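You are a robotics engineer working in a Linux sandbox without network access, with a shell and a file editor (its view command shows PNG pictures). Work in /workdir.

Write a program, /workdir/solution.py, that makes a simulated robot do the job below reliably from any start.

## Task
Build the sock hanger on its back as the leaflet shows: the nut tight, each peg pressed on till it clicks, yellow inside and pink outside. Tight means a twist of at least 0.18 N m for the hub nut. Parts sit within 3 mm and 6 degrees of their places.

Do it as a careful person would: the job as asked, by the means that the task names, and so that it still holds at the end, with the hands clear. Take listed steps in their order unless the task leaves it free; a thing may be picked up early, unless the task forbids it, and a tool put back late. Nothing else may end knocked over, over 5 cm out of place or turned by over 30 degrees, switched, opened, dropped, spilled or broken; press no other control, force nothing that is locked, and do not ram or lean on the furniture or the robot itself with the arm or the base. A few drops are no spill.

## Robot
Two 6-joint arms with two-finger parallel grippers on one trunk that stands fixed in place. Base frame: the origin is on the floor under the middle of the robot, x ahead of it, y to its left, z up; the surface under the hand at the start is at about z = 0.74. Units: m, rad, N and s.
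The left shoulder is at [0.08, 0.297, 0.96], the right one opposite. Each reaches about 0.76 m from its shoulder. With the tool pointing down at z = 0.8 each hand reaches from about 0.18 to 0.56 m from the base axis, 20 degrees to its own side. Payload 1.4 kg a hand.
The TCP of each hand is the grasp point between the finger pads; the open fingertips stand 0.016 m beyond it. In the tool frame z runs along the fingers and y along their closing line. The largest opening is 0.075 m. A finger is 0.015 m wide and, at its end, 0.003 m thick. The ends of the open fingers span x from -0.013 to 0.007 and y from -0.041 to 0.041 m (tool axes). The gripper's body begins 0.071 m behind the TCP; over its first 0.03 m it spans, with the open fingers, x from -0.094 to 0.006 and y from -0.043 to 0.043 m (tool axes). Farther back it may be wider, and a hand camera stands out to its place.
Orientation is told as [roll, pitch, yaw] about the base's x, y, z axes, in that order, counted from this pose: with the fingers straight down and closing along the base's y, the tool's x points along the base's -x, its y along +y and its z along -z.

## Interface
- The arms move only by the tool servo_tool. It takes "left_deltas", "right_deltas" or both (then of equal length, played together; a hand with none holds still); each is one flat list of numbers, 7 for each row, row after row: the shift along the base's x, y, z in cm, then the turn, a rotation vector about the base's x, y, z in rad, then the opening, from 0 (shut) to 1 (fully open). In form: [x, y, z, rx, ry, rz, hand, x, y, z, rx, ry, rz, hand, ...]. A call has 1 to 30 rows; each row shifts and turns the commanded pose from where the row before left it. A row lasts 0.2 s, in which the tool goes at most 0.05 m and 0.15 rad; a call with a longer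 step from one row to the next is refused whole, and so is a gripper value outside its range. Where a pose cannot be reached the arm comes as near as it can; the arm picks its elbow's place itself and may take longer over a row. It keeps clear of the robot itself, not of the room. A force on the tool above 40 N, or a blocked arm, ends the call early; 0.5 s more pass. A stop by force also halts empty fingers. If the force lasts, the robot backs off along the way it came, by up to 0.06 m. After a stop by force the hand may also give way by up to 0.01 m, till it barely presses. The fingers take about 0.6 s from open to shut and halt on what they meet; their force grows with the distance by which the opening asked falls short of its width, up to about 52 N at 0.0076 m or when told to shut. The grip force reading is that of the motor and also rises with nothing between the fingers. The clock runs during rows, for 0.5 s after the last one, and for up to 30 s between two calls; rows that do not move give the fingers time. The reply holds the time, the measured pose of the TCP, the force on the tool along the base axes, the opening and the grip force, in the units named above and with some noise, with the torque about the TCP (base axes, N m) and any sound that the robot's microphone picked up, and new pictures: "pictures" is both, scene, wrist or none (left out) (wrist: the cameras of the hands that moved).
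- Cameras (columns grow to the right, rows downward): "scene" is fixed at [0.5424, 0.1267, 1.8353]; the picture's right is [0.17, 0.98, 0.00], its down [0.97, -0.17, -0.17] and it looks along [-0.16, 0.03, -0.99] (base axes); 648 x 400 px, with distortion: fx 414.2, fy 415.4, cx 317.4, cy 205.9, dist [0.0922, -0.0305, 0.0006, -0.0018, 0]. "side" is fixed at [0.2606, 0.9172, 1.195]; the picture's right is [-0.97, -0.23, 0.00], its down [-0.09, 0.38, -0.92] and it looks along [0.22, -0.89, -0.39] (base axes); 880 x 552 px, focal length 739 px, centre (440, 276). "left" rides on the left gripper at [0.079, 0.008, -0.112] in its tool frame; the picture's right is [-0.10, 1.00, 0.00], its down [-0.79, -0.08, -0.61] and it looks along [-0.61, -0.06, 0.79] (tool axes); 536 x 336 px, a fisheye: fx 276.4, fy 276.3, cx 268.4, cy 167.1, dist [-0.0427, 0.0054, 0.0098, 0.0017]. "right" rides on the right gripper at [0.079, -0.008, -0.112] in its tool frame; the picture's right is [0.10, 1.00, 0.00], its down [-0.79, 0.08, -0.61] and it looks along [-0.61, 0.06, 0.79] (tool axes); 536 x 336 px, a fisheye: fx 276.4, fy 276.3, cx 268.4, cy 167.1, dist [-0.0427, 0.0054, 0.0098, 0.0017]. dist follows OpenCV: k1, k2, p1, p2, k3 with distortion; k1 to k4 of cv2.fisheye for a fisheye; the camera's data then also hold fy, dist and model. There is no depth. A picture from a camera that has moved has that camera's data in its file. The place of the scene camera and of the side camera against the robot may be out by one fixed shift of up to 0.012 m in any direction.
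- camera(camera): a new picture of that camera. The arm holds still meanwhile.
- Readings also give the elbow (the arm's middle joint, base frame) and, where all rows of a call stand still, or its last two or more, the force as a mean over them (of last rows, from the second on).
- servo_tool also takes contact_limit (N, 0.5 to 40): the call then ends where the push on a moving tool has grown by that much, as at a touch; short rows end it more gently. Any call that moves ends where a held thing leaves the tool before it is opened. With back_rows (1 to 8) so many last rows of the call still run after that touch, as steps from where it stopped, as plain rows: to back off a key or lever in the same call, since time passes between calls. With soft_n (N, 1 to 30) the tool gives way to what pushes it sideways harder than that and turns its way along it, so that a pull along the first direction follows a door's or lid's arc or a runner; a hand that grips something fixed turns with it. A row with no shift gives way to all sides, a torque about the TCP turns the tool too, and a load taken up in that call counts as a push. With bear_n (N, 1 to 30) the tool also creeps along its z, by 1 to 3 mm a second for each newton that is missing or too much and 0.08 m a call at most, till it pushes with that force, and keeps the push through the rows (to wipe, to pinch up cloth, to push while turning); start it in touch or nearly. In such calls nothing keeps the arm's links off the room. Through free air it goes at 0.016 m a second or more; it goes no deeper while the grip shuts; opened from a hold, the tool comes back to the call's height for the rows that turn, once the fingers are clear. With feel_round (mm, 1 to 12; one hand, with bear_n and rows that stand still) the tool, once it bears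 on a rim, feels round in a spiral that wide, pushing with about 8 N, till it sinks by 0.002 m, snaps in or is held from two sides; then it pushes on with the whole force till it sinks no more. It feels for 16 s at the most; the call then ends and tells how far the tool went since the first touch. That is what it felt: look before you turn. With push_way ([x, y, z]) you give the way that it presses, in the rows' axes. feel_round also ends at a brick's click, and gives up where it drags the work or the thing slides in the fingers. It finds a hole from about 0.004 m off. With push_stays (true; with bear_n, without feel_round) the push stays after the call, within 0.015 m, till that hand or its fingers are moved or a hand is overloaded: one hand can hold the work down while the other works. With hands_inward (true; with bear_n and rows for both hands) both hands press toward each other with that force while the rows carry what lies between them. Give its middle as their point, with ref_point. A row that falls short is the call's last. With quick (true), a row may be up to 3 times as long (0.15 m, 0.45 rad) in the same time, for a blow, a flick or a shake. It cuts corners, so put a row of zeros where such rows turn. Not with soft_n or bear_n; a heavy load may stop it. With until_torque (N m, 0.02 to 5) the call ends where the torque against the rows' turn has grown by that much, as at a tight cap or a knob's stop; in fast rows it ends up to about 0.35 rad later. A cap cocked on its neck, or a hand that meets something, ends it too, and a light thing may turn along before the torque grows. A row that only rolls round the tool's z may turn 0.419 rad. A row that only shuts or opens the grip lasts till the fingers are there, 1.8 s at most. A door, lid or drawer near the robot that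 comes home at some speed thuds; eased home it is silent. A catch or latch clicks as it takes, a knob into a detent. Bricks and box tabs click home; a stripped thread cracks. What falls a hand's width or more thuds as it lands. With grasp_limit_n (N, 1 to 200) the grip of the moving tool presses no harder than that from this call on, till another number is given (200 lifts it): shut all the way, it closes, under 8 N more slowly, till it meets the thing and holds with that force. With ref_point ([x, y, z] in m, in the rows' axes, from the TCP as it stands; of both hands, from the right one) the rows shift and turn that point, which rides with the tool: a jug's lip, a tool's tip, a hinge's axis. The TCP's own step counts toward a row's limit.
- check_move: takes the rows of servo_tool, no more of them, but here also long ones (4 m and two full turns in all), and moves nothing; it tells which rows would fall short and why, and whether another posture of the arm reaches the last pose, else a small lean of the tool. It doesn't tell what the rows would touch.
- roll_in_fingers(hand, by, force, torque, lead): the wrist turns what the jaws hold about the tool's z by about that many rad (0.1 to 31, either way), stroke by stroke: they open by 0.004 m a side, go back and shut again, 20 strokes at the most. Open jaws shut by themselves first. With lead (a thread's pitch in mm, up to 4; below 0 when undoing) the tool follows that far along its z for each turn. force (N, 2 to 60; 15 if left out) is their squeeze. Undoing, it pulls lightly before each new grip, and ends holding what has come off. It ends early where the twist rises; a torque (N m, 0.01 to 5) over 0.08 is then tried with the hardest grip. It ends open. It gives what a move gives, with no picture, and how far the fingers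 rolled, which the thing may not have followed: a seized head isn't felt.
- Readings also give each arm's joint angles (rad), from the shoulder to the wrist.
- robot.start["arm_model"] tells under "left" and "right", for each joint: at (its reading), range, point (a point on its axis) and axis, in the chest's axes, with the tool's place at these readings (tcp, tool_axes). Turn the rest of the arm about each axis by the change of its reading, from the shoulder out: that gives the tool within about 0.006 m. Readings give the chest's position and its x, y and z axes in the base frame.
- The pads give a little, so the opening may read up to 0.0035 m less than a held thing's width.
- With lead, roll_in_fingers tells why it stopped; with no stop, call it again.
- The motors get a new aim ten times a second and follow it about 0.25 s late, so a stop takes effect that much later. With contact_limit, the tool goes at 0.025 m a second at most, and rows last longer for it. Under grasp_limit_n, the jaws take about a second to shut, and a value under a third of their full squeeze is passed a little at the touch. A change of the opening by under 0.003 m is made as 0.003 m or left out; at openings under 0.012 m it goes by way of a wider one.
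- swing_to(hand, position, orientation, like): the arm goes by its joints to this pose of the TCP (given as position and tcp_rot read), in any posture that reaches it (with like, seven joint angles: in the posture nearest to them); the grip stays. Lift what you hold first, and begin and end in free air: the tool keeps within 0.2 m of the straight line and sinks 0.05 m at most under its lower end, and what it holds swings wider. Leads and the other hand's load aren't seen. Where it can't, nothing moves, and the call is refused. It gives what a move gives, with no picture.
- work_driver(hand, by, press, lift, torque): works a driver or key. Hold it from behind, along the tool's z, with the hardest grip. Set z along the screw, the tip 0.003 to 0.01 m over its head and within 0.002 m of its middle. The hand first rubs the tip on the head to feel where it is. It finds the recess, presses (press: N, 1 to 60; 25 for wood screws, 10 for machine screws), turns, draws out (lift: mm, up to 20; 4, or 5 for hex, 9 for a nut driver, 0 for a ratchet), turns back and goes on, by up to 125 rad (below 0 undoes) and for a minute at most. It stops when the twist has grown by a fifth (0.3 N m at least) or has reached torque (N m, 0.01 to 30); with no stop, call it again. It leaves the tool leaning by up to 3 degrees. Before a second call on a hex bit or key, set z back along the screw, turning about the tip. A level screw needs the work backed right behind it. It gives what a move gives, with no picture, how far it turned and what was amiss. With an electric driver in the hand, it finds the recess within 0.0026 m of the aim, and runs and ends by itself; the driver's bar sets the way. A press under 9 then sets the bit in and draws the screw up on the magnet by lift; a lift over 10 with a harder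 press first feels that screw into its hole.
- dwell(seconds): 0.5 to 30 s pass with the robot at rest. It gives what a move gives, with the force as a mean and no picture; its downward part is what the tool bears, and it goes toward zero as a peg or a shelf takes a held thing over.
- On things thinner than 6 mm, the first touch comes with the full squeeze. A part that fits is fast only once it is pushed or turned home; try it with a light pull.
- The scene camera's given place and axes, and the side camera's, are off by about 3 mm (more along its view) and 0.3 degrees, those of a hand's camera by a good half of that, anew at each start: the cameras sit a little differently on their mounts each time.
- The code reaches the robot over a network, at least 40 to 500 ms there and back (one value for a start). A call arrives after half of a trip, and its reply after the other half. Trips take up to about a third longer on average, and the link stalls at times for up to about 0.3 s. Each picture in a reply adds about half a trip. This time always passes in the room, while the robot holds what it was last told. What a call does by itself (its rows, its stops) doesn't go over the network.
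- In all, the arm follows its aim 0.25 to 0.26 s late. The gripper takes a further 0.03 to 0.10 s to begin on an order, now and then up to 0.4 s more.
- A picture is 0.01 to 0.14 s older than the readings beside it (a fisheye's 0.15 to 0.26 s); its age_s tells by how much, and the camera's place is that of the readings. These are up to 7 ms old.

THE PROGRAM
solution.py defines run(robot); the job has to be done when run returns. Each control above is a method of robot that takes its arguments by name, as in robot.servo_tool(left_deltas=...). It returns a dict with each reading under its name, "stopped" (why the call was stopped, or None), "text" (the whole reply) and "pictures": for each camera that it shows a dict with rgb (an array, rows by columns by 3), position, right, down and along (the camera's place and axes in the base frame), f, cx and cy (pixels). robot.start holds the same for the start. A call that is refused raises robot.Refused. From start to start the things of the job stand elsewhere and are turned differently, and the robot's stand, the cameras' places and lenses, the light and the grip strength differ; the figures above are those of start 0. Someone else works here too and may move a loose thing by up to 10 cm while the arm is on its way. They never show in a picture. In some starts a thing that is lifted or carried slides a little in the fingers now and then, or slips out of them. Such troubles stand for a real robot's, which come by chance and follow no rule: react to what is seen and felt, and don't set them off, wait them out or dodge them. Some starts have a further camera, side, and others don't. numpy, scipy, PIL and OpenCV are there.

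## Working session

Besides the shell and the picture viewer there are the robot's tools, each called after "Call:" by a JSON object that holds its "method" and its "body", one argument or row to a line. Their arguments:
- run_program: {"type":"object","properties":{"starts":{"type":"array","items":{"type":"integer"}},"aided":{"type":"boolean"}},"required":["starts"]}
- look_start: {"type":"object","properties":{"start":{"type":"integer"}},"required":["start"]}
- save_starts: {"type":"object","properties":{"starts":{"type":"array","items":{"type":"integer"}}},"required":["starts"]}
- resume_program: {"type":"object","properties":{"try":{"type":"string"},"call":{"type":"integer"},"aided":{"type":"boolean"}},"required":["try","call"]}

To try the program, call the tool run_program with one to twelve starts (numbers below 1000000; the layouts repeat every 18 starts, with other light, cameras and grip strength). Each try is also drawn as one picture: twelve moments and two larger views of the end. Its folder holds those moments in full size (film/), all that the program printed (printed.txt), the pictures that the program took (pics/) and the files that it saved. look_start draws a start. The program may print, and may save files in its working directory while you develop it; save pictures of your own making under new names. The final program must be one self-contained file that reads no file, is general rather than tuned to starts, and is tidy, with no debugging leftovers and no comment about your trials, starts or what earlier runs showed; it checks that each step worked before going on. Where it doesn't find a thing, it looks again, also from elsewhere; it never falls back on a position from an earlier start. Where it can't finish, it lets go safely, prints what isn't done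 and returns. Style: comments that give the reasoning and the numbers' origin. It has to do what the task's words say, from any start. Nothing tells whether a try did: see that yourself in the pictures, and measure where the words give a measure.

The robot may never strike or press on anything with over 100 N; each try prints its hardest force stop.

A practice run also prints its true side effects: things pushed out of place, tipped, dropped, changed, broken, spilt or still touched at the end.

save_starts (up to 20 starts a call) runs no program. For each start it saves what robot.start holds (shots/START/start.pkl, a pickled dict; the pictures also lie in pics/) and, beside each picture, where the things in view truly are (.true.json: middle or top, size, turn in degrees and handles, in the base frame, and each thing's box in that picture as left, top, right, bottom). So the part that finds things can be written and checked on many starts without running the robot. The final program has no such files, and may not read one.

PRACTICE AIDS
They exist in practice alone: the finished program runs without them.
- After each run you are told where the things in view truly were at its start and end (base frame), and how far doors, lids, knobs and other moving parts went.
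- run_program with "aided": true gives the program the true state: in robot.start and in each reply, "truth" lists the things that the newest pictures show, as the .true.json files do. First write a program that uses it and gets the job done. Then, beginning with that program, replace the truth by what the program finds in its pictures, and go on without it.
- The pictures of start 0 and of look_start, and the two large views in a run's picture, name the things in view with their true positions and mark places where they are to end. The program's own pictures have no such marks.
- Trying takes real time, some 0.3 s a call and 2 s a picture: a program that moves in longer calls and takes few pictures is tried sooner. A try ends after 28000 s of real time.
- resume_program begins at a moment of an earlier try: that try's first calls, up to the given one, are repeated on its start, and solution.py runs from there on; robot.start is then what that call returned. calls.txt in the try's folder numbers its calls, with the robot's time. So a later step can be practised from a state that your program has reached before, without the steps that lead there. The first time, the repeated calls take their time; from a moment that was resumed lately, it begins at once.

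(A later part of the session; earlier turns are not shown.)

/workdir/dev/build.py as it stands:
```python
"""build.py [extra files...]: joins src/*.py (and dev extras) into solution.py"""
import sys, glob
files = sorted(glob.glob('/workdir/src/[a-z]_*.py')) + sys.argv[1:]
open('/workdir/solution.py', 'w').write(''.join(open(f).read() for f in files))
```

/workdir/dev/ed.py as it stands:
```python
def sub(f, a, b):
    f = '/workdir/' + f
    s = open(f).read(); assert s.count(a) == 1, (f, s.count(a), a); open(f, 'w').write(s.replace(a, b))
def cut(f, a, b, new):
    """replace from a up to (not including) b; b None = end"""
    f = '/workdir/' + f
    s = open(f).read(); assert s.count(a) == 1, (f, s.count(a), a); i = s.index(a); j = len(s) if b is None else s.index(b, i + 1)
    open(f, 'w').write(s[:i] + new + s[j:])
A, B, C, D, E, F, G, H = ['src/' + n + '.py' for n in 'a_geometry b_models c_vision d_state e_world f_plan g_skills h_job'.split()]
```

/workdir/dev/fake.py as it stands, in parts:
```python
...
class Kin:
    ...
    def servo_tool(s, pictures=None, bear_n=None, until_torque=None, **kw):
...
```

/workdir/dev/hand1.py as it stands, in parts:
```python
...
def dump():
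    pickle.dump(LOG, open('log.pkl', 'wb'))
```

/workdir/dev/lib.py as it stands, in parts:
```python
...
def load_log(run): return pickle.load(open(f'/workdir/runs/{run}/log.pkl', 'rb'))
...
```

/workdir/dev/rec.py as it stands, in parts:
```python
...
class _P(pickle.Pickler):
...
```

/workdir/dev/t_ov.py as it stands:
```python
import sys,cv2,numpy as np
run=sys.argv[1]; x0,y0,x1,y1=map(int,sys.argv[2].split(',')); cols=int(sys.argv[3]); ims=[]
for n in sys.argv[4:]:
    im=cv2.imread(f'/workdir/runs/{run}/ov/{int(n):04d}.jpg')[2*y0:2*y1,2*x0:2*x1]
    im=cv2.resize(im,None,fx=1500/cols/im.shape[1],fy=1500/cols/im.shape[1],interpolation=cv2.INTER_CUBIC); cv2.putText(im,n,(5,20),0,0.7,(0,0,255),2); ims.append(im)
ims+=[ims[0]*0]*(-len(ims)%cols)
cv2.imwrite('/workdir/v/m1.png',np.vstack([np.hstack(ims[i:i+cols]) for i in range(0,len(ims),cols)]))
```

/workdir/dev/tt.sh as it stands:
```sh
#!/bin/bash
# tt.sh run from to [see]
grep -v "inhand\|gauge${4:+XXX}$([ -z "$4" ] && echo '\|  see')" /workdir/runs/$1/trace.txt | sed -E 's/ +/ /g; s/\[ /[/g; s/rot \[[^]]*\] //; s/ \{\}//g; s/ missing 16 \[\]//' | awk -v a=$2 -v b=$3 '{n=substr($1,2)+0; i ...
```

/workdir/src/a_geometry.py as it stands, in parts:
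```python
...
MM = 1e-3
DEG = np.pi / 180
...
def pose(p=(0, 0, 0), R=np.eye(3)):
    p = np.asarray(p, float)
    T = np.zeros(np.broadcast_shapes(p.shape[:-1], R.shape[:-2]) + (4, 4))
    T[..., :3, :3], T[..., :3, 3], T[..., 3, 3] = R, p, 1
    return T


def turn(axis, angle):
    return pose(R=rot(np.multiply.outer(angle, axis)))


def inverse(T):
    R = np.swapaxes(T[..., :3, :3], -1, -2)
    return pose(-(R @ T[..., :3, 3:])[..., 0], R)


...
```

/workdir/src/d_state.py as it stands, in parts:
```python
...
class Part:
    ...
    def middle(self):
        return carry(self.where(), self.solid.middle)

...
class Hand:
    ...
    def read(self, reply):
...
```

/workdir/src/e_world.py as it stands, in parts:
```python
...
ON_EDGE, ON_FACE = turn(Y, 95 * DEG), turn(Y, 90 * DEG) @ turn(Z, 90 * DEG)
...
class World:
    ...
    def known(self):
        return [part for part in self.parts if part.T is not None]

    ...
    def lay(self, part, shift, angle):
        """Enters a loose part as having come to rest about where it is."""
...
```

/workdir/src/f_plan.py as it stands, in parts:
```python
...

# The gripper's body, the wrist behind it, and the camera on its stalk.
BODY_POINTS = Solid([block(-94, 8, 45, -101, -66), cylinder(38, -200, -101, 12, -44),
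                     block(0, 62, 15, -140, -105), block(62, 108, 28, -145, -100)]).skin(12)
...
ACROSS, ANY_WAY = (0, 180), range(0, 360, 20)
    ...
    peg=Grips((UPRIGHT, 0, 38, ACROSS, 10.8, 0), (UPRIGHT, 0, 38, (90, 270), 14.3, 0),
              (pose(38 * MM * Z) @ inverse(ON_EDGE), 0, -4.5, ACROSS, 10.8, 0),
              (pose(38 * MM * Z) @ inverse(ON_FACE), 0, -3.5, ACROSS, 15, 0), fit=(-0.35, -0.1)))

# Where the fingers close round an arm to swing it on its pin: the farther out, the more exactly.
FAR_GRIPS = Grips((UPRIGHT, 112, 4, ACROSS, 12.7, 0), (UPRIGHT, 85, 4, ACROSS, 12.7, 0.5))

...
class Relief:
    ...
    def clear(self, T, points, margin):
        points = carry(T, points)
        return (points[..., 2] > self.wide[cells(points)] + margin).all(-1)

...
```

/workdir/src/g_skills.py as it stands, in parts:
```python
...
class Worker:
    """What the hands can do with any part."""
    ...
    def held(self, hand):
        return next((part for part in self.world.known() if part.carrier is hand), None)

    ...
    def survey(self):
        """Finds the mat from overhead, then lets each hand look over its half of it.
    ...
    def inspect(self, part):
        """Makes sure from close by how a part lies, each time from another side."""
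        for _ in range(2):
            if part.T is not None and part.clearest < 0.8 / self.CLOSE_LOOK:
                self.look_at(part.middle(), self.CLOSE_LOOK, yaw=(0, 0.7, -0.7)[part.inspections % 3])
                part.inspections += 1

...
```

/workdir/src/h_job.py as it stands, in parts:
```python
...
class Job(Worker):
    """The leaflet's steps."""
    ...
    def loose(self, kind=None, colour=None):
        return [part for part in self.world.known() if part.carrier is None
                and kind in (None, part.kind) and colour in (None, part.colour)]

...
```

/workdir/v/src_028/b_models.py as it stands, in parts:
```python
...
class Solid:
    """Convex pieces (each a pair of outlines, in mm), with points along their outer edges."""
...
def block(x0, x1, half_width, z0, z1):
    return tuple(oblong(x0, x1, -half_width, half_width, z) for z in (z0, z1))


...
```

Call:
{"method": "resume_program", "body": {
  "try": "028_start0",
  "call": 497,
  "aided": true
}}

```text
start 0: the program ran to its end; ended at 1650 s after 481 calls; force stops 0; side effects: none; picture: runs/029_start0/film.png
truly, at the start (base frame, m): hanger hub middle [0.435, 0.118, 0.766], turned -95.0 degrees; hanger arm middle [0.343, 0.228, 0.759], turned 167.0 degrees; hanger arm middle [0.424, 0.275, 0.759], turned 0.0 degrees; hanger arm middle [0.402, -0.036, 0.759], turned 103.0 degrees; hanger arm middle [0.424, -0.125, 0.759], turned 0.0 degrees; hanger hook middle [0.556, -0.16, 0.755], turned 73.0 degrees; clamp disc middle [0.647, 0.386, 0.746], turned -11.0 degrees; hub nut middle [0.544, 0.386, 0.754], turned -84.0 degrees; yellow hanger peg middle [0.42, 0.385, 0.78], turned -90.0 degrees; yellow hanger peg middle [0.48, 0.445, 0.78], turned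 -90.0 degrees; yellow hanger peg middle [0.42, -0.185, 0.78], turned -90.0 degrees; yellow hanger peg middle [0.48, -0.245, 0.78], turned -90.0 degrees; pink hanger peg middle [0.48, 0.385, 0.78], turned -90.0 degrees; pink hanger peg middle [0.42, 0.445, 0.78], turned -90.0 degrees; pink hanger peg middle [0.48, -0.185, 0.78], turned -90.0 degrees; pink hanger peg middle [0.42, -0.245, 0.78], turned -90.0 degrees
truly, at the end (base frame, m): hanger hub middle [0.446, 0.021, 0.767], turned 89.0 degrees; hanger arm middle [0.512, 0.083, 0.759], turned 43.0 degrees; hanger arm middle [0.379, -0.041, 0.759], turned -138.0 degrees; hanger arm middle [0.508, -0.045, 0.759], turned -47.0 degrees; hanger arm middle [0.383, 0.087, 0.759], turned 133.0 degrees; hanger hook middle [0.374, 0.02, 0.755], turned -178.0 degrees; clamp disc middle [0.446, 0.021, 0.769], turned 118.0 degrees; hub nut middle [0.446, 0.021, 0.783], turned -11.0 degrees; yellow hanger peg middle [0.511, -0.048, 0.797], turned 133.0 degrees; yellow hanger peg middle [0.376, -0.044, 0.797], turned 41.0 degrees; yellow hanger peg middle [0.514, 0.086, 0.797], turned 43.0 degrees; yellow hanger peg middle [0.38, 0.089, 0.797], turned 134.0 degrees; pink hanger peg middle [0.549, -0.089, 0.797], turned 134.0 degrees; pink hanger peg middle [0.555, 0.124, 0.797], turned 43.0 degrees; pink hanger peg middle [0.334, -0.081, 0.797], turned -139.0 degrees; pink hanger peg middle [0.342, 0.13, 0.797], turned 133.0 degrees
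from 028_start0 497.pkl
CHAOS 509 yellow peg [0.42 0.05 0.86]
Trying again, since the yellow peg slipped out.
CHAOS 526 yellow peg [ 0.42 -0.01  0.86]
Trying again, since the yellow peg slipped out.
CHAOS 637 yellow peg [0.5  0.1  0.87]
Trying again, since the yellow peg slipped out.
CHAOS 707 yellow peg [ 0.37 -0.04  0.86]
Trying again, since the yellow peg slipped out.
Trying again, since the yellow peg is out of reach.
Trying again, since the yellow peg is out of reach.
Trying again, since the fingers have come down on something.
[]
```

```bash
cd /workdir/dev; python - <<'EOF'
from fake import *
import lib
w = survey('007_start8'); nut = [p for p in w.known() if p.kind == 'nut'][0]; nut.T = pose([.442, .3585, .7435]) @ turn(X, -35 * DEG); w.lay(nut, 1, 1)
w.robot = None
for h in w.hands: h.robot = None
with open('/workdir/v/world_8.pkl', 'wb') as f: lib._P(f).dump((0, w))
EOF
python fake.py 8 | tail -1 | cut -c1-250; bash tt.sh 029_start0 497 1000 | grep -v PRESS
```

```text
007_start8 | 23s | 16 | shift | [-0.12 -6.05  0.5 ] | red nut d=[-3.96  3.23  3.17] yaw 0 tilt 109/36 | yellow peg d=[ 3.18 -1.82  0.  ] yaw 8 tilt 0/0
8 mat x 0.46 [] sim 996 calls 486 cpu 23 {'look': 124, 'take': 19, 'mount': 15, 'aside nut+': 1, 'stroke': 16, 'angle': 3.5, 'straightened': 4}
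[497 t905] take yellow peg left cost 0.3 at [417.66 384.19 747.09] yaw 88 tilt 0 lean 9 w 11 to [370.78 83.19 762.93] yaw -41 tilt 0
[510 t927] MISHAP the yellow peg slipped out
[512 t929] look_at [0.44 0.02 0.77] 0.3
[515 t933] take yellow peg right cost 0.3 at [417.33 -188.39 747.19] yaw 91 tilt 0 lean 9 w 11 to [381.12 -51.72 762.8 ] yaw 49 tilt 0
[527 t957] MISHAP the yellow peg slipped out
[529 t959] look_at [0.44 0.02 0.77] 0.3
[532 t964] look_at [0.43 -0.15 0.78] 0.21
[534 t968] take yellow peg right cost 0.4 at [430.89 -146.43 747.01] yaw 83 tilt 0 lean 9 w 14 to [381.39 -51.92 762.75] yaw 49 tilt 0
[574 t1016] take yellow peg left cost 0.8 at [424.99 72.72 749.82] yaw -28 tilt 1 lean 0 w 14 to [371.31 159.28 747. ] yaw -163 tilt 0
[588 t1040] put_down yellow peg [371.31 159.28 747. ] yaw -163 tilt 0
[594 t1054] take yellow peg left cost 0.3 at [371.54 156.66 747. ] yaw -164 tilt 0 lean 9 w 11 to [371.25 83.38 762.88] yaw 139 tilt 0
[626 t1098] look_at [0.48 0.44 0.78] 0.21
[628 t1103] take yellow peg left cost 0.4 at [478.32 444.12 747.03] yaw 85 tilt 0 lean 17 w 14 to [507.05 92.94 762.91] yaw 48 tilt 0
[638 t1119] MISHAP the yellow peg slipped out
[640 t1121] look_at [0.44 0.02 0.77] 0.3
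[643 t1125] look_at [0.53 0.18 0.78] 0.21
[645 t1129] take yellow peg left cost 0.6 at [530.69 183.03 747. ] yaw 47 tilt 0 lean 17 w 11 to [506.86 92.93 762.9 ] yaw 48 tilt 0
[674 t1166] take red nut left cost -9.8 at [443.72 20.33 775.76] yaw 4 tilt 0 lean 9 w 26 to [443.38 16.83 776. ] yaw -90 tilt 0
[687 t1182] put_down red nut [443.38 16.83 776. ] yaw -90 tilt 0
[693 t1195] take yellow peg right cost 0.4 at [477.67 -248.57 747.08] yaw 92 tilt 0 lean 9 w 14 to [375.06 -44.89 763.03] yaw 44 tilt 0
[708 t1221] MISHAP the yellow peg slipped out
[710 t1223] look_at [0.44 0.02 0.77] 0.3
[713 t1228] look_at [0.37 -0.04 0.75] 0.27
[715 t1231] look_at [0.4 -0.05 0.76] 0.21
[717 t1234] look_at [0.4 -0.05 0.76] 0.21
[719 t1238] MISHAP the yellow peg is out of reach
[720 t1241] look_at [0.44 0.02 0.77] 0.3
[722 t1244] look_at [0.4 -0.05 0.76] 0.21
[724 t1248] look_at [0.4 -0.05 0.76] 0.21
[726 t1252] MISHAP the yellow peg is out of reach
[727 t1255] look_at [0.44 0.02 0.77] 0.3
[729 t1257] look_at [0.4 -0.05 0.76] 0.21
[731 t1261] take yellow peg right cost 3.8 at [409.7 -79.41 755.37] yaw 130 tilt 71 lean 112 w 11 to [340.17 -154.85 757.58] yaw 96 tilt 95
[741 t1278] put_down yellow peg [340.17 -154.85 757.58] yaw 96 tilt 95
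[747 t1294] take yellow peg right cost 2.0 at [341.83 -154.75 757.59] yaw 95 tilt 95 lean 52 w 11 to [359.09 -194.46 747. ] yaw 61 tilt 0
[754 t1310] MISHAP the fingers have come down on something
[755 t1311] look_at [0.44 0.02 0.77] 0.3
[759 t1319] take yellow peg right cost 2.2 at [341.72 -154.56 757.6 ] yaw 95 tilt 95 lean 52 w 11 to [365.76 -259.66 747. ] yaw 75 tilt 0
[771 t1337] put_down yellow peg [365.76 -259.66 747. ] yaw 75 tilt 0
[779 t1355] take yellow peg right cost 0.3 at [367.99 -258.53 747. ] yaw 73 tilt 0 lean 9 w 11 to [374.72 -45.38 763.01] yaw 44 tilt 0
[820 t1412] take pink peg left cost 0.3 at [418.12 444.2 747.04] yaw 89 tilt 0 lean 9 w 11 to [338.56 130.35 763.4 ] yaw -46 tilt 0
[852 t1462] take pink peg right cost 0.3 at [417.08 -248.4 747.06] yaw 91 tilt 0 lean 9 w 14 to [334.41 -83.96 762.98] yaw 44 tilt 0
[884 t1509] take pink peg left cost 0.6 at [478.06 383.7 747.03] yaw 88 tilt 0 lean 17 w 14 to [552.53 126.07 763.06] yaw 44 tilt 0
[921 t1560] take red nut left cost -9.8 at [443.53 21.38 775.99] yaw -91 tilt 0 lean 9 w 26 to [443.42 16.93 776.02] yaw 180 tilt 0
[931 t1575] put_down red nut [443.42 16.93 776.02] yaw 180 tilt 0
[937 t1587] take pink peg right cost 0.4 at [477.41 -188.18 747.19] yaw 91 tilt 0 lean 9 w 14 to [331.47 -83.85 762.9 ] yaw 42 tilt 0
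[973 t1639] look_at [0.44 0.02 0.77] 0.3
[975 t1643] look_at [0.33 -0.08 0.8 ] 0.25
```

```bash
cd /workdir/dev; cat t_truth.py; python t_truth.py 029_start0 747 772 | cut -c1-220; W=220 bash tt.sh 029_start0 708 780 see | grep see | cut -c1-170
```

```text
"""t_truth.py run from to: things that moved between calls"""
import pickle, sys, numpy as np
run, a, b = sys.argv[1], int(sys.argv[2]), int(sys.argv[3]); pat = sys.argv[4] if len(sys.argv) > 4 else ''
log = pickle.load(open(f'/workdir/runs/{run}/log.pkl','rb')); seen = []
for i,(n,kw,r) in enumerate(log[:b + 1]):
    ts = r.get('truth', []); ts = ts['things'] if isinstance(ts, dict) else ts
    out = []
    for t in ts:
        c = [s for s in seen if s['name'] == t['name'] and np.linalg.norm(np.subtract(s['centre'], t['centre'])) < 0.004 and abs(s['tilt'] - t['tilt']) < 4]
        if not c: seen.append(t); out += [f"{t['name'].replace('hanger ', '')} {t['centre']} y{t['yaw']:.0f} t{t['tilt']:.0f}"] if pat in t['name'] else []
    if i >= a and (out or r.get('stopped') or r.get('heard')):
        h = 'left' if 'left_deltas' in kw else 'right'
        print(i, h, np.round(r.get(h + '_position', 0), 3), 'w', r.get(h + '_width'), 'f', r.get(h + '_wrist_force'), (r.get('stopped') or '')[:40], r.get('heard', ''), *out[:3], sep=' ')
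[713 t1228] see right 0.6s ypeg:1.0/0.79 thub:0.7/0.67 wdisc:0.9/0.77 thook:0.8/0.62 warm:0.7/0.90 warm:0.6/0.93 ypeg:0.7/0.90 ypeg:1.0/0.84 ppeg:1.0/0.95 ppeg:1.0/0.86 w
[715 t1231] see right 0.7s warm:0.8/0.85 ypeg:1.0/0.80 warm:0.8/0.77 thub:0.5/0.60 thook:0.8/0.61 wdisc:0.8/0.72 warm:0.7/0.90 ypeg:1.0/0.85 ppeg:1.0/0.88 ppeg:0.9/0.92 r
[717 t1234] see right 0.7s ypeg:0.7/0.74 thook:0.8/0.68 thub:0.6/0.65 ypeg:1.0/0.85 wdisc:0.8/0.73 warm:0.8/0.76 ypeg:1.0/0.93 warm:0.7/0.86 ppeg:1.0/0.91 ppeg:1.0/0.75 w
[719 t1238] see right 0.3s ypeg:0.8/0.81 thook:0.8/0.63 thub:0.6/0.43 wdisc:0.7/0.77 ppeg:1.0/0.86 ypeg:0.2/0.95 warm:0.6/0.89 ypeg:1.0/0.87 warm:0.7/0.69 warm:0.5/0.75 y
[722 t1244] see right 0.3s ypeg:1.0/0.80 thub:0.7/0.65 warm:0.6/0.85 wdisc:1.0/0.74 thook:0.7/0.63 ypeg:0.7/0.78 warm:0.7/0.91 warm:0.6/0.93 ypeg:0.7/0.91 ypeg:1.0/0.85 p
[724 t1248] see right 0.6s warm:0.8/0.82 wdisc:0.9/0.82 thook:0.8/0.71 thub:0.6/0.77 ypeg:0.7/0.37 warm:0.6/0.87 ypeg:1.0/0.79 warm:0.6/0.92 ppeg:0.8/0.96 rnut:1.0/0.80
[726 t1252] see right 0.7s ypeg:0.8/0.71 thook:0.8/0.66 ypeg:1.0/0.84 thub:0.5/0.68 wdisc:0.9/0.70 warm:0.8/0.77 ypeg:1.0/0.92 warm:0.7/0.87 ppeg:1.0/0.91 ppeg:1.0/0.76 w
[729 t1257] see right 0.6s ypeg:1.0/0.80 thub:0.7/0.65 wdisc:0.9/0.73 ypeg:0.7/0.72 thook:0.8/0.62 warm:0.6/0.83 warm:0.7/0.90 warm:0.6/0.93 ypeg:0.7/0.91 ypeg:1.0/0.87 p
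[731 t1261] see right 0.8s thook:0.8/0.65 ypeg:1.0/0.90 thub:0.6/0.44 wdisc:0.6/0.80 ppeg:1.0/0.89 ypeg:0.1/0.98 warm:0.6/0.86 ypeg:1.0/0.85 warm:0.7/0.68 warm:0.5/0.80 y
[733 t1268] see right 0.3s ypeg:0.5/0.89 warm:0.5/0.72 thook:0.5/0.77 ypeg:1.0/0.77 thub:0.7/0.67 wdisc:0.9/0.82 warm:0.2/0.84 ypeg:1.0/0.92 warm:0.6/0.86 rnut:1.0/0.81 w
[737 t1273] see right 0.6s ypeg:0.8/0.73 thook:0.3/0.58 warm:0.6/0.81 ypeg:1.0/0.86 thub:0.7/0.67 warm:0.4/0.85 wdisc:1.0/0.78 warm:0.6/0.90 rnut:1.0/0.80 ypeg:0.8/0.91 w
[747 t1294] see right 0.2s ppeg:1.0/0.77 ypeg:1.0/0.82 ppeg:1.0/0.75 warm:0.1/0.42 warm:0.5/0.86 ypeg:0.7/0.79
[749 t1303] see right 0.3s ypeg:1.0/0.65 ppeg:1.0/0.73 thook:0.8/0.49 warm:0.8/0.87 ypeg:1.0/0.84 warm:0.6/0.86 thub:0.1/0.64 wdisc:0.1/0.79
[753 t1308] see right 0.2s ppeg:0.3/0.97 ypeg:1.0/0.60 ppeg:1.0/0.73 thook:0.6/0.62 warm:0.6/0.85 ypeg:0.6/0.84 warm:0.1/0.87
[759 t1319] see right 0.3s ypeg:1.0/0.80 thub:0.7/0.71 wdisc:1.0/0.72 thook:0.8/0.58 warm:0.7/0.91 warm:0.6/0.91 ypeg:0.6/0.90 ypeg:1.0/0.89 warm:0.5/0.84 ppeg:1.0/0.94 p
[761 t1326] see right 0.3s ppeg:0.7/0.65 ypeg:1.0/0.81 ppeg:1.0/0.72 warm:0.7/0.63 thook:0.8/0.54 warm:0.4/0.59 ypeg:1.0/0.83 thub:0.1/0.38 wdisc:0.4/0.46 rnut:0.2/0.95
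[766 t1331] see right 0.8s ppeg:1.0/0.45 ypeg:1.0/0.69 ppeg:0.9/0.77 warm:0.6/0.56 thook:0.8/0.50 warm:0.3/0.44 ypeg:0.4/0.71 thub:0.2/0.29 wdisc:0.7/0.40 rnut:0.8/0.80
[779 t1355] see right 0.2s ypeg:1.0/0.90 ppeg:0.8/0.79 ppeg:1.0/0.88 thook:0.4/0.65 warm:0.3/0.81 warm:0.3/0.85
```

```bash
cd /workdir/dev; ls ../runs/029_start0/ov | awk '$1>"0709" && $1<"0782"' | tr '\n' ' '; python - <<'EOF'
from lib import *
log = load_log('029_start0')
for k in range(747, 775):
    n, kw, r = log[k - 497]; d = np.reshape(kw['right_deltas'], (-1, 7))
    print(k, d[:, :3].sum(0) * 10, d[-1, 6].round(2), np.array(r['right_position']) * 1e3, r['right_wrist_force'], r['right_width'])
EOF
```

```text
0713.jpg 0715.jpg 0717.jpg 0719.jpg 0722.jpg 0724.jpg 0726.jpg 0729.jpg 0731.jpg 0733.jpg 0737.jpg 0747.jpg 0749.jpg 0753.jpg 0759.jpg 0761.jpg 0766.jpg 0779.jpg 747 [0. 0. 0.] 1.0 [ 350.4 -181.2  809.7] [0.2, -0.4, -1.4] 0.0747
748 [ -1.52 -22.61  27.49] 1.0 [ 349.3 -206.1  838.6] [0.2, -1.0, 1.1] 0.0747
749 [0. 0. 0.] 1.0 [ 349.3 -206.1  838.6] [0.4, 0.2, 0.7] 0.0747
750 [0. 0. 0.] 0.33 [ 349.2 -205.8  838.2] [-1.1, 0.6, 1.3] 0.0248
751 [ -1.89   2.18 -53.02] 0.33 [ 347.2 -204.2  786.2] [-1.3, -0.1, 0.6] 0.0248
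752 [ 0.23  0.33 -0.65] 0.33 [ 347.4 -204.   785.3] [0.3, -0.5, 0.5] 0.0248
753 [0. 0. 0.] 0.33 [ 347.4 -203.9  785.3] [0.6, -0.4, -0.3] 0.0248
754 [ -0.27   0.87 -17.92] 0.33 [ 347.7 -203.   773.1] [-3.2, -3.8, 17.0] 0.0248
755 [-0.1   0.   39.85] 0.33 [ 347.2 -202.   808. ] [2.2, -1.1, -0.5] 0.0248
756 [-0.07 -0.02 29.87] 0.33 [ 347.3 -201.4  837.2] [-1.0, 0.3, -2.0] 0.0248
757 [0. 0. 0.] 1.0 [ 346.9 -202.5  837. ] [-1.4, 0.8, 0.1] 0.0751
758 [ 33.03 223.42  91.01] 1.0 [380.8  22.8 926.6] [-5.3, -5.7, -1.4] 0.0751
759 [0. 0. 0.] 1.0 [381.2  23.2 927.1] [-2.9, -1.7, -0.2] 0.0751
760 [ -27.92 -220.2  -109.89] 1.0 [ 352.6 -200.1  817.3] [3.1, -0.8, -0.8] 0.0751
761 [0. 0. 0.] 1.0 [ 352.5 -200.2  817.2] [2.1, -0.5, -0.8] 0.0751
762 [0. 0. 0.] 0.33 [ 353.3 -199.7  818.3] [0.3, -0.4, 0.7] 0.0248
763 [  0.41   2.42 -33.02] 0.33 [ 353.4 -199.   785.5] [-0.5, -0.7, 1.0] 0.0248
764 [ 0.16  1.03 -0.15] 0.33 [ 354.2 -197.7  784.3] [-2.2, -0.2, 0.5] 0.0248
765 [-0.33  0.25  0.57] 0.33 [ 353.6 -196.5  784.9] [1.1, -1.1, -2.3] 0.0248
766 [0. 0. 0.] 0.33 [ 353.6 -196.5  784.9] [1.2, 0.0, -0.8] 0.0248
767 [ -0.41  -0.93 -17.96] 0.33 [ 352.7 -196.1  766.2] [-3.2, 0.2, 1.3] 0.0248
768 [ 0.35 -0.8   0.47] 0.33 [ 352.4 -196.7  766.5] [1.2, -0.2, -1.5] 0.0248
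769 [ 0.54 -0.44  0.3 ] 0.33 [ 353.7 -198.5  766.9] [-2.5, 0.8, 1.2] 0.0248
770 [0. 0. 0.] 0.0 [ 353.3 -198.   766.7] [1.8, -0.1, 0.8] 0.0107
771 [-0.03 -0.01 24.89] 0.0 [ 352.9 -198.   791.7] [0.2, -0.1, -1.5] 0.0107
772 [-36.12 -30.62  16.35] 0.0 [ 317.2 -230.1  808.4] [-2.3, 1.0, 0.8] 0.0107
773 [ 47.34 -36.86  23.06] 0.0 [ 364.3 -265.9  831.7] [-1.3, 1.9, 1.2] 0.0107
774 [0. 0. 0.] 0.0 [ 364.7 -264.6  798. ] [-1.4, -0.9, 4.4] 0.0107
```

```bash
cd /workdir/dev; python t_ov.py 029_start0 0,0,536,336 3 715 724 737 753 766 779
```

```text
(no output)
```

View /workdir/v/m1.png

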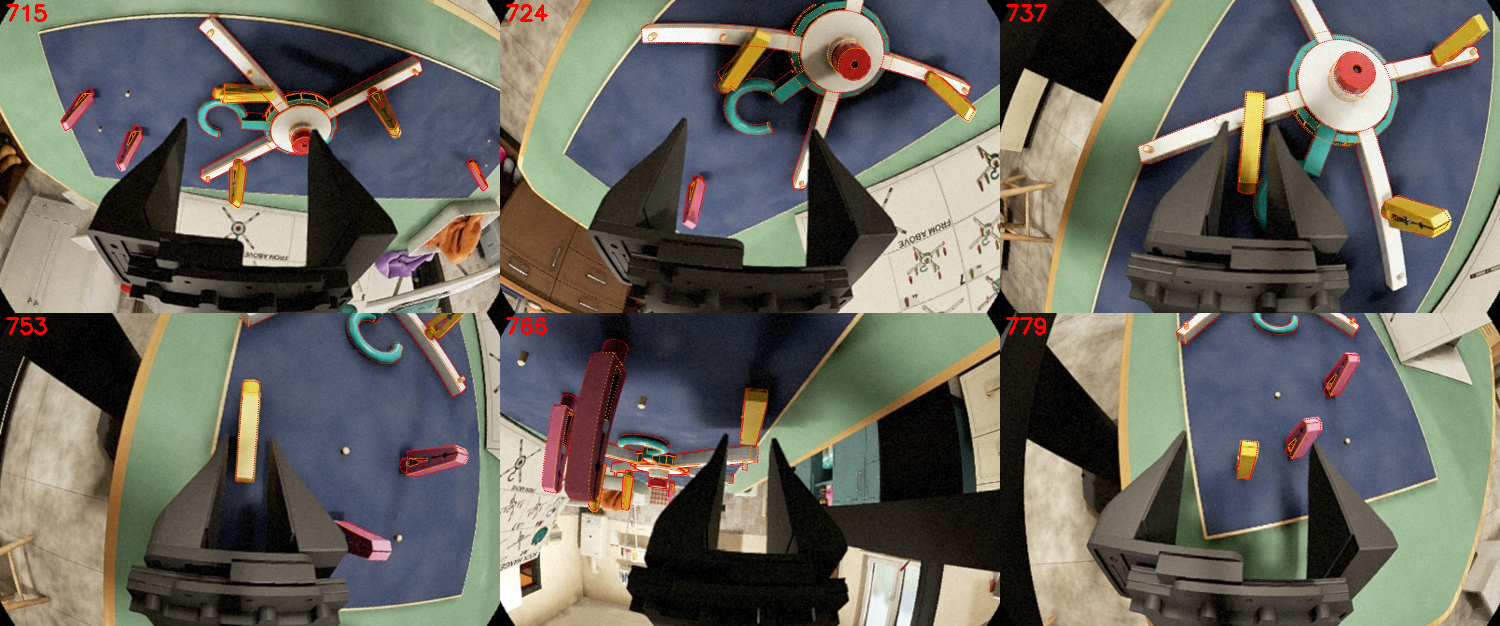

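```bash
cd /workdir/dev; cat > z.py <<'EOF'
from ed import *
sub(F, "# The gripper's body, the wrist behind it, and the camera on its stalk.\nBODY_POINTS = Solid([block(-94, 8, 45, -101, -66),", "# The gripper's body with 6 mm to spare, the wrist behind it, and the camera on its stalk.\nBODY_POINTS = Solid([block(-100, 8, 45, -101, -60),")
cut(F, "              (pose(38 * MM * Z) @ inverse(ON_EDGE)", "\n# Where the fingers close", """              *[(pose(z * MM * Z) @ inverse(rest), 0, -4, ACROSS, width, abs(z - 38) / 20)
                for z, tapered in ((22, 18), (38, 15), (52, 13))
                for rest, width in ((ON_EDGE, 10.8), (ON_FACE, tapered))], fit=(-0.35, -0.1)))
""")
EOF
python z.py; cat > chaos.py <<'EOF'

# Dev: lets parts fall on purpose and falsifies beliefs, to practise the recovery.
CHAOS = dict(p=0.2, most=4, shift=0.1, hanger=0.06)
def PREP(job):
    w = job.world
    if not hasattr(w, 'pins'):
        w.pins = np.array([p.T[:3, 3] for p in job.loose('peg')])
        for p in w.parts + [w.mat]: p.strayed = False; p.inspections = 0; p.spoilt.clear()
_move = Worker.move
_chaos = dict(rng=None, n=0, last=None)
def _rng(s):
    _chaos['rng'] = _chaos['rng'] or np.random.default_rng(int(abs(sum(s.robot.start['left_position'])) * 1e4))
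    return _chaos['rng']
def _move2(s, hand, steps, rest=0, **options):
    part, c, rng = s.held(hand), _chaos, _rng(s)
    if part and len(steps) > 5 and c['n'] < CHAOS['most'] and c['last'] is not s.plan:
        c['last'] = s.plan
        if rng.random() < CHAOS['p'] and not getattr(part, 'fell', 0):
            k = rng.integers(0, min(26, len(steps) - 2)); c['n'] += 1; part.fell = 1
            rows = np.c_[steps[:, :3] * 100, steps[:, 3:], np.zeros(len(steps))]
            rows[k:k + 3, 6] = (hand.width + 0.016) / 0.075
            hand.read(s.robot.servo_tool(**{hand.name + '_deltas': rows[:k + 4].ravel().tolist()}))
            print('DROP', s.robot.n(), part, hand.T[:3, 3]); steps = steps[k + 4:]
    return _move(s, hand, steps, rest, **options)
Worker.move = _move2
def _shift(s, part):
    rng = _rng(s); d = rng.uniform(0.02, 0.1); a = rng.uniform(0, 7); m = part.middle()
    part.T = pose(m + [d * np.cos(a), d * np.sin(a), 0]) @ turn(Z, rng.uniform(-0.4, 0.4)) @ pose(-m) @ part.T
    print('SHIFT', s.robot.n(), part, round(d, 3))
_fetch = Job.fetch
def _fetch2(s, part, target):
    if part.kind != 'peg' and _rng(s).random() < CHAOS['shift']:
        s.inspect(part)
        if part.T is not None: _shift(s, part)
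    return _fetch(s, part, target)
Job.fetch = _fetch2
_mount = Job.mount
def _mount2(s, *a):
    if _rng(s).random() < CHAOS['hanger']: _shift(s, s.hub)
    return _mount(s, *a)
Job.mount = _mount2
EOF
python fake.py 4 | tail -1 | cut -c1-250; python build.py rec.py main3.py chaos.py
```

```text
4 mat x 0.51 [] sim 1147 calls 556 cpu 29 {'look': 142, 'take': 25, 'aside arm+': 3, 'mount': 15, 'aside hook+': 1, 'aside disc+': 1, 'aside nut+': 1, 'stroke': 16, 'angle': 3.5, 'straightened': 4}
```

Call:
{"method": "run_program", "body": {
  "starts": [4,9,12,13,14,17],
  "aided": true
}}

```text
start 4: the program ran to its end; ended at 459 s after 231 calls; force stops 0; side effects: none; picture: runs/030_start4/film.png
truly, at the start (base frame, m): hanger hub middle [0.564, -0.06, 0.766], turned -118.0 degrees; hanger arm middle [0.356, 0.156, 0.746], turned -84.0 degrees; hanger arm middle [0.474, 0.175, 0.759], turned 0.0 degrees; hanger arm middle [0.453, -0.2, 0.759], turned 10.0 degrees; hanger arm middle [0.551, -0.147, 0.759], turned -1.0 degrees; hanger hook middle [0.605, -0.245, 0.755], turned -90.0 degrees; clamp disc middle [0.687, 0.292, 0.75], turned 166.0 degrees; hub nut middle [0.464, 0.417, 0.751], turned 29.0 degrees; yellow hanger peg middle [0.47, 0.285, 0.78], turned -90.0 degrees; yellow hanger peg middle [0.53, 0.345, 0.78], turned -90.0 degrees; yellow hanger peg middle [0.47, -0.285, 0.78], turned -90.0 degrees; yellow hanger peg middle [0.53, -0.345, 0.78], turned -90.0 degrees; pink hanger peg middle [0.53, 0.285, 0.78], turned -90.0 degrees; pink hanger peg middle [0.47, 0.345, 0.78], turned -90.0 degrees; pink hanger peg middle [0.53, -0.285, 0.78], turned -90.0 degrees; pink hanger peg middle [0.47, -0.345, 0.78], turned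 -90.0 degrees
truly, at the end (base frame, m): hanger hub middle [0.496, 0.1, 0.766], turned -90.0 degrees; hanger arm middle [0.356, 0.156, 0.746], turned -84.0 degrees; hanger arm middle [0.432, 0.164, 0.759], turned 135.0 degrees; hanger arm middle [0.453, -0.2, 0.759], turned 10.0 degrees; hanger arm middle [0.551, -0.147, 0.759], turned -1.0 degrees; hanger hook middle [0.605, -0.245, 0.755], turned -90.0 degrees; clamp disc middle [0.687, 0.292, 0.75], turned 166.0 degrees; hub nut middle [0.464, 0.417, 0.751], turned 30.0 degrees; yellow hanger peg middle [0.47, 0.285, 0.78], turned -90.0 degrees; yellow hanger peg middle [0.53, 0.345, 0.78], turned -90.0 degrees; yellow hanger peg middle [0.47, -0.285, 0.78], turned -90.0 degrees; yellow hanger peg middle [0.53, -0.345, 0.78], turned -90.0 degrees; pink hanger peg middle [0.53, 0.285, 0.78], turned -90.0 degrees; pink hanger peg middle [0.47, 0.345, 0.78], turned -90.0 degrees; pink hanger peg middle [0.53, -0.285, 0.78], turned -90.0 degrees; pink hanger peg middle [0.47, -0.345, 0.78], turned -90.0 degrees
Trying again, since the teal hub slipped out.
SHIFT 71 teal hub 0.037
Trying again, since the hanger is not clearly seen.
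SHIFT 87 teal hub 0.071
DROP 106 white arm [0.45 0.06 0.84]
Trying again, since the white arm slipped out.
SHIFT 123 teal hub 0.097
Trying again, since the teal hub is no longer where it was.
Trying again, since the white arm is out of reach.
Trying again, since the white arm is out of reach.
Trying again, since the white arm is out of reach.
Trying again, since the white arm is out of reach.
Trying again, since the white arm is out of reach.
SHIFT 185 white arm 0.044
Trying again, since the white arm is out of reach.
Trying again, since the fingers have come down on something.
Trying again, since the fingers have come down on something.
Trying again, since the white arm is out of reach.
Trying again, since the fingers have come down on something.
Not done: put in the four arms; put in the hook; put on the clamp disc; put on the nut; tighten the nut; press on the yellow pegs; press on the pink pegs; look the hanger over.

start 9: the program ran to its end; ended at 1651 s after 843 calls; force stops 0; side effects: none; picture: runs/030_start9/film.png
truly, at the start (base frame, m): hanger hub middle [0.429, 0.088, 0.766], turned 2.0 degrees; hanger arm middle [0.225, -0.01, 0.759], turned -123.0 degrees; hanger arm middle [0.324, 0.175, 0.759], turned 0.0 degrees; hanger arm middle [0.271, -0.166, 0.759], turned -5.0 degrees; hanger arm middle [0.307, -0.246, 0.759], turned -178.0 degrees; hanger hook middle [0.455, -0.245, 0.755], turned -90.0 degrees; clamp disc middle [0.452, 0.239, 0.753], turned -178.0 degrees; hub nut middle [0.261, 0.303, 0.754], turned -2.0 degrees; yellow hanger peg middle [0.32, 0.285, 0.78], turned -90.0 degrees; yellow hanger peg middle [0.38, 0.345, 0.78], turned -90.0 degrees; yellow hanger peg middle [0.32, -0.285, 0.78], turned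 -90.0 degrees; yellow hanger peg middle [0.38, -0.345, 0.78], turned -90.0 degrees; pink hanger peg middle [0.38, 0.285, 0.78], turned -90.0 degrees; pink hanger peg middle [0.32, 0.345, 0.78], turned -90.0 degrees; pink hanger peg middle [0.38, -0.285, 0.78], turned -90.0 degrees; pink hanger peg middle [0.32, -0.345, 0.78], turned -90.0 degrees
truly, at the end (base frame, m): hanger hub middle [0.389, -0.012, 0.767], turned 7.0 degrees; hanger arm middle [0.46, -0.069, 0.759], turned -39.0 degrees; hanger arm middle [0.447, 0.058, 0.759], turned 50.0 degrees; hanger arm middle [0.317, 0.045, 0.759], turned 141.0 degrees; hanger arm middle [0.33, -0.082, 0.759], turned -131.0 degrees; hanger hook middle [0.378, 0.059, 0.755], turned 100.0 degrees; clamp disc middle [0.389, -0.012, 0.769], turned 136.0 degrees; hub nut middle [0.389, -0.012, 0.783], turned 18.0 degrees; yellow hanger peg middle [0.449, 0.061, 0.797], turned -130.0 degrees; yellow hanger peg middle [0.314, 0.047, 0.796], turned 141.0 degrees; yellow hanger peg middle [0.462, -0.072, 0.796], turned -39.0 degrees; yellow hanger peg middle [0.328, -0.085, 0.797], turned 49.0 degrees; pink hanger peg middle [0.485, 0.104, 0.797], turned -130.0 degrees; pink hanger peg middle [0.271, 0.083, 0.797], turned 140.0 degrees; pink hanger peg middle [0.506, -0.107, 0.796], turned -40.0 degrees; pink hanger peg middle [0.291, -0.128, 0.797], turned 49.0 degrees
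SHIFT 65 white arm 0.021
DROP 80 white arm [0.43 0.03 0.81]
Trying again, since the white arm slipped out.
SHIFT 553 teal hub 0.081
The sock hanger is built.

start 12: the program ran to its end; ended at 3181 s after 2032 calls; force stops 0; side effects: none; picture: runs/030_start12/film.png
truly, at the start (base frame, m): hanger hub middle [0.504, 0.146, 0.766], turned -170.0 degrees; hanger arm middle [0.424, 0.275, 0.759], turned 0.0 degrees; hanger arm middle [0.424, 0.225, 0.759], turned 0.0 degrees; hanger arm middle [0.33, 0.124, 0.759], turned 27.0 degrees; hanger arm middle [0.427, -0.177, 0.759], turned -22.0 degrees; hanger hook middle [0.555, -0.195, 0.755], turned -90.0 degrees; clamp disc middle [0.555, 0.265, 0.753], turned -90.0 degrees; hub nut middle [0.49, 0.469, 0.75], turned 93.0 degrees; yellow hanger peg middle [0.42, 0.335, 0.78], turned -90.0 degrees; yellow hanger peg middle [0.48, 0.395, 0.78], turned -90.0 degrees; yellow hanger peg middle [0.42, -0.235, 0.78], turned -90.0 degrees; yellow hanger peg middle [0.48, -0.295, 0.78], turned -90.0 degrees; pink hanger peg middle [0.48, 0.335, 0.78], turned -90.0 degrees; pink hanger peg middle [0.42, 0.395, 0.78], turned -90.0 degrees; pink hanger peg middle [0.48, -0.235, 0.78], turned -90.0 degrees; pink hanger peg middle [0.42, -0.295, 0.78], turned -90.0 degrees
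truly, at the end (base frame, m): hanger hub middle [0.445, -0.028, 0.767], turned 180.0 degrees; hanger arm middle [0.38, -0.092, 0.759], turned -135.0 degrees; hanger arm middle [0.51, 0.034, 0.759], turned 43.0 degrees; hanger arm middle [0.555, -0.104, 0.759], turned 131.0 degrees; hanger arm middle [0.381, 0.038, 0.759], turned 134.0 degrees; hanger hook middle [0.443, -0.1, 0.755], turned -91.0 degrees; clamp disc middle [0.444, -0.027, 0.769], turned -144.0 degrees; hub nut middle [0.445, -0.028, 0.783], turned 140.0 degrees; yellow hanger peg middle [0.513, 0.037, 0.797], turned -137.0 degrees; yellow hanger peg middle [0.378, 0.04, 0.796], turned 134.0 degrees; yellow hanger peg middle [0.377, -0.095, 0.797], turned -135.0 degrees; yellow hanger peg middle [0.514, -0.174, 0.78], turned -69.0 degrees; pink hanger peg middle [0.481, 0.335, 0.78], turned -90.0 degrees; pink hanger peg middle [0.421, 0.395, 0.78], turned -90.0 degrees; pink hanger peg middle [0.481, -0.235, 0.78], turned -90.0 degrees; pink hanger peg middle [0.421, -0.295, 0.78], turned -90.0 degrees
DROP 79 white arm [ 0.29 -0.02  0.8 ]
Trying again, since the white arm slipped out.
DROP 218 white arm [0.44 0.05 0.83]
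Trying again, since the white arm slipped out.
DROP 234 white arm [0.43 0.13 0.83]
Trying again, since the white arm slipped out.
SHIFT 380 white arm 0.032
Trying again, since the white arm is not clearly seen in the fingers.
Trying again, since the white arm is not clearly seen in the fingers.
Trying again, since the fingers have come down on something.
DROP 867 yellow peg [0.46 0.08 0.86]
Trying again, since the yellow peg slipped out.
Trying again, since the yellow peg does not go on.
Trying again, since the yellow peg does not go on.
Trying again, since the yellow peg does not go on.
Trying again, since the yellow peg does not go on.
Trying again, since the yellow peg does not go on.
Trying again, since the yellow peg does not go on.
Trying again, since the yellow peg does not go on.
Trying again, since the yellow peg does not go on.
Trying again, since the yellow peg does not go on.
Trying again, since the yellow peg does not go on.
Not done: press on the yellow pegs; press on the pink pegs; look the hanger over.

start 13: the program ran to its end; ended at 1594 s after 907 calls; force stops 0; side effects: none; picture: runs/030_start13/film.png
truly, at the start (base frame, m): hanger hub middle [0.377, -0.159, 0.766], turned -108.0 degrees; hanger arm middle [0.227, 0.133, 0.759], turned -160.0 degrees; hanger arm middle [0.324, 0.075, 0.759], turned 0.0 degrees; hanger arm middle [0.291, -0.34, 0.759], turned -168.0 degrees; hanger arm middle [0.235, -0.124, 0.759], turned 166.0 degrees; hanger hook middle [0.455, -0.345, 0.755], turned -90.0 degrees; clamp disc middle [0.455, 0.115, 0.753], turned -90.0 degrees; hub nut middle [0.48, 0.298, 0.754], turned 81.0 degrees; yellow hanger peg middle [0.32, 0.185, 0.78], turned -90.0 degrees; yellow hanger peg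 middle [0.38, 0.245, 0.78], turned -90.0 degrees; yellow hanger peg middle [0.32, -0.385, 0.78], turned -90.0 degrees; yellow hanger peg middle [0.38, -0.445, 0.78], turned -90.0 degrees; pink hanger peg middle [0.38, 0.185, 0.78], turned -90.0 degrees; pink hanger peg middle [0.32, 0.245, 0.78], turned -90.0 degrees; pink hanger peg middle [0.38, -0.385, 0.78], turned -90.0 degrees; pink hanger peg middle [0.32, -0.445, 0.78], turned -90.0 degrees
truly, at the end (base frame, m): hanger hub middle [0.356, -0.076, 0.767], turned 7.0 degrees; hanger arm middle [0.285, -0.019, 0.759], turned 141.0 degrees; hanger arm middle [0.415, -0.006, 0.759], turned 49.0 degrees; hanger arm middle [0.298, -0.146, 0.759], turned -131.0 degrees; hanger arm middle [0.428, -0.132, 0.759], turned -38.0 degrees; hanger hook middle [0.346, -0.005, 0.755], turned 100.0 degrees; clamp disc middle [0.356, -0.075, 0.769], turned -96.0 degrees; hub nut middle [0.356, -0.076, 0.783], turned -100.0 degrees; yellow hanger peg middle [0.282, -0.017, 0.796], turned -39.0 degrees; yellow hanger peg middle [0.417, -0.003, 0.797], turned -130.0 degrees; yellow hanger peg middle [0.43, -0.135, 0.796], turned -38.0 degrees; yellow hanger peg middle [0.295, -0.148, 0.797], turned 50.0 degrees; pink hanger peg middle [0.454, 0.039, 0.797], turned -130.0 degrees; pink hanger peg middle [0.259, -0.191, 0.797], turned -131.0 degrees; pink hanger peg middle [0.238, 0.018, 0.797], turned -38.0 degrees; pink hanger peg middle [0.474, -0.17, 0.797], turned -39.0 degrees
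Trying again, since the fingers have come down on something.
Trying again, since the fingers have come down on something.
Trying again, since the fingers have come down on something.
Trying again, since the fingers have come down on something.
SHIFT 172 white arm 0.044
Trying again, since the fingers have come down on something.
Trying again, since the fingers have come down on something.
DROP 222 white arm [0.27 0.13 0.93]
Trying again, since the white arm slipped out.
DROP 299 teal hook [ 0.37 -0.07  0.84]
Trying again, since the teal hook slipped out.
SHIFT 321 teal hook 0.04
DROP 766 pink peg [ 0.28 -0.03  0.9 ]
Trying again, since the pink peg slipped out.
The sock hanger is built.

start 14: the program ran to its end; ended at 1600 s after 827 calls; force stops 0; side effects: none; picture: runs/030_start14/film.png
truly, at the start (base frame, m): hanger hub middle [0.369, -0.054, 0.766], turned -176.0 degrees; hanger arm middle [0.374, 0.175, 0.759], turned 0.0 degrees; hanger arm middle [0.374, 0.125, 0.759], turned 0.0 degrees; hanger arm middle [0.452, -0.2, 0.759], turned 19.0 degrees; hanger arm middle [0.347, -0.279, 0.759], turned -4.0 degrees; hanger hook middle [0.505, -0.295, 0.755], turned -90.0 degrees; clamp disc middle [0.505, 0.165, 0.753], turned -90.0 degrees; hub nut middle [0.515, 0.252, 0.754], turned -170.0 degrees; yellow hanger peg middle [0.37, 0.235, 0.78], turned -90.0 degrees; yellow hanger peg middle [0.43, 0.295, 0.78], turned -90.0 degrees; yellow hanger peg middle [0.37, -0.335, 0.78], turned -90.0 degrees; yellow hanger peg middle [0.43, -0.395, 0.78], turned -90.0 degrees; pink hanger peg middle [0.43, 0.235, 0.78], turned -90.0 degrees; pink hanger peg middle [0.37, 0.295, 0.78], turned -90.0 degrees; pink hanger peg middle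 [0.43, -0.335, 0.78], turned -90.0 degrees; pink hanger peg middle [0.37, -0.395, 0.78], turned -90.0 degrees
truly, at the end (base frame, m): hanger hub middle [0.402, -0.035, 0.767], turned 5.0 degrees; hanger arm middle [0.462, 0.034, 0.759], turned 49.0 degrees; hanger arm middle [0.342, -0.103, 0.759], turned -132.0 degrees; hanger arm middle [0.332, 0.024, 0.759], turned 139.0 degrees; hanger arm middle [0.471, -0.093, 0.759], turned -41.0 degrees; hanger hook middle [0.394, 0.037, 0.755], turned 98.0 degrees; clamp disc middle [0.402, -0.035, 0.769], turned 65.0 degrees; hub nut middle [0.402, -0.035, 0.783], turned 60.0 degrees; yellow hanger peg middle [0.33, 0.027, 0.797], turned 139.0 degrees; yellow hanger peg middle [0.464, 0.037, 0.796], turned -131.0 degrees; yellow hanger peg middle [0.474, -0.096, 0.797], turned -40.0 degrees; yellow hanger peg middle [0.34, -0.106, 0.796], turned -131.0 degrees; pink hanger peg middle [0.501, 0.08, 0.797], turned -131.0 degrees; pink hanger peg middle [0.287, 0.063, 0.797], turned 139.0 degrees; pink hanger peg middle [0.517, -0.132, 0.797], turned -42.0 degrees; pink hanger peg middle [0.303, -0.148, 0.797], turned -131.0 degrees
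DROP 50 white arm [0.35 0.02 0.81]
Trying again, since the white arm slipped out.
SHIFT 61 white arm 0.082
SHIFT 74 teal hub 0.085
Trying again, since the hanger is not clearly seen.
SHIFT 111 white arm 0.084
SHIFT 531 teal hub 0.049
The sock hanger is built.

start 17: the program ran to its end; ended at 1820 s after 1046 calls; force stops 0; side effects: none; picture: runs/030_start17/film.png
truly, at the start (base frame, m): hanger hub middle [0.467, -0.106, 0.766], turned 15.0 degrees; hanger arm middle [0.406, 0.172, 0.759], turned 1.0 degrees; hanger arm middle [0.407, 0.122, 0.759], turned 1.0 degrees; hanger arm middle [0.385, -0.186, 0.759], turned -4.0 degrees; hanger arm middle [0.342, -0.288, 0.759], turned -7.0 degrees; hanger hook middle [0.543, -0.296, 0.755], turned -89.0 degrees; clamp disc middle [0.537, 0.163, 0.753], turned -89.0 degrees; hub nut middle [0.512, 0.313, 0.754], turned -127.0 degrees; yellow hanger peg middle [0.401, 0.232, 0.78], turned -89.0 degrees; yellow hanger peg middle [0.46, 0.292, 0.78], turned -89.0 degrees; yellow hanger peg middle [0.409, -0.338, 0.78], turned -89.0 degrees; yellow hanger peg middle [0.47, -0.398, 0.78], turned -89.0 degrees; pink hanger peg middle [0.461, 0.232, 0.78], turned -89.0 degrees; pink hanger peg middle [0.4, 0.292, 0.78], turned -89.0 degrees; pink hanger peg middle [0.469, -0.338, 0.78], turned -89.0 degrees; pink hanger peg middle [0.41, -0.398, 0.78], turned -89.0 degrees
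truly, at the end (base frame, m): hanger hub middle [0.428, -0.035, 0.767], turned -180.0 degrees; hanger arm middle [0.493, 0.028, 0.759], turned 43.0 degrees; hanger arm middle [0.362, -0.099, 0.759], turned -136.0 degrees; hanger arm middle [0.491, -0.1, 0.759], turned -46.0 degrees; hanger arm middle [0.362, 0.029, 0.759], turned 136.0 degrees; hanger hook middle [0.43, -0.107, 0.755], turned -87.0 degrees; clamp disc middle [0.427, -0.035, 0.769], turned -165.0 degrees; hub nut middle [0.428, -0.035, 0.783], turned -111.0 degrees; yellow hanger peg middle [0.494, -0.103, 0.796], turned 133.0 degrees; yellow hanger peg middle [0.36, -0.102, 0.797], turned 44.0 degrees; yellow hanger peg middle [0.36, 0.031, 0.796], turned -44.0 degrees; yellow hanger peg middle [0.495, 0.031, 0.797], turned -137.0 degrees; pink hanger peg middle [0.319, 0.07, 0.797], turned -44.0 degrees; pink hanger peg middle [0.32, -0.141, 0.797], turned 45.0 degrees; pink hanger peg middle [0.533, -0.144, 0.797], turned 134.0 degrees; pink hanger peg middle [0.536, 0.069, 0.797], turned 43.0 degrees
DROP 162 white arm [ 0.48 -0.1   0.81]
Trying again, since the white arm slipped out.
DROP 282 white disc [ 0.43 -0.03  0.84]
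Trying again, since the white disc slipped out.
Trying again, since the white disc is out of reach.
SHIFT 309 white disc 0.036
Trying again, since the white disc is out of reach.
DROP 672 yellow peg [ 0.38 -0.12  0.86]
Trying again, since the yellow peg slipped out.
DROP 688 yellow peg [ 0.47 -0.37  0.9 ]
Trying again, since the yellow peg slipped out.
SHIFT 937 teal hub 0.053
The sock hanger is built.
```

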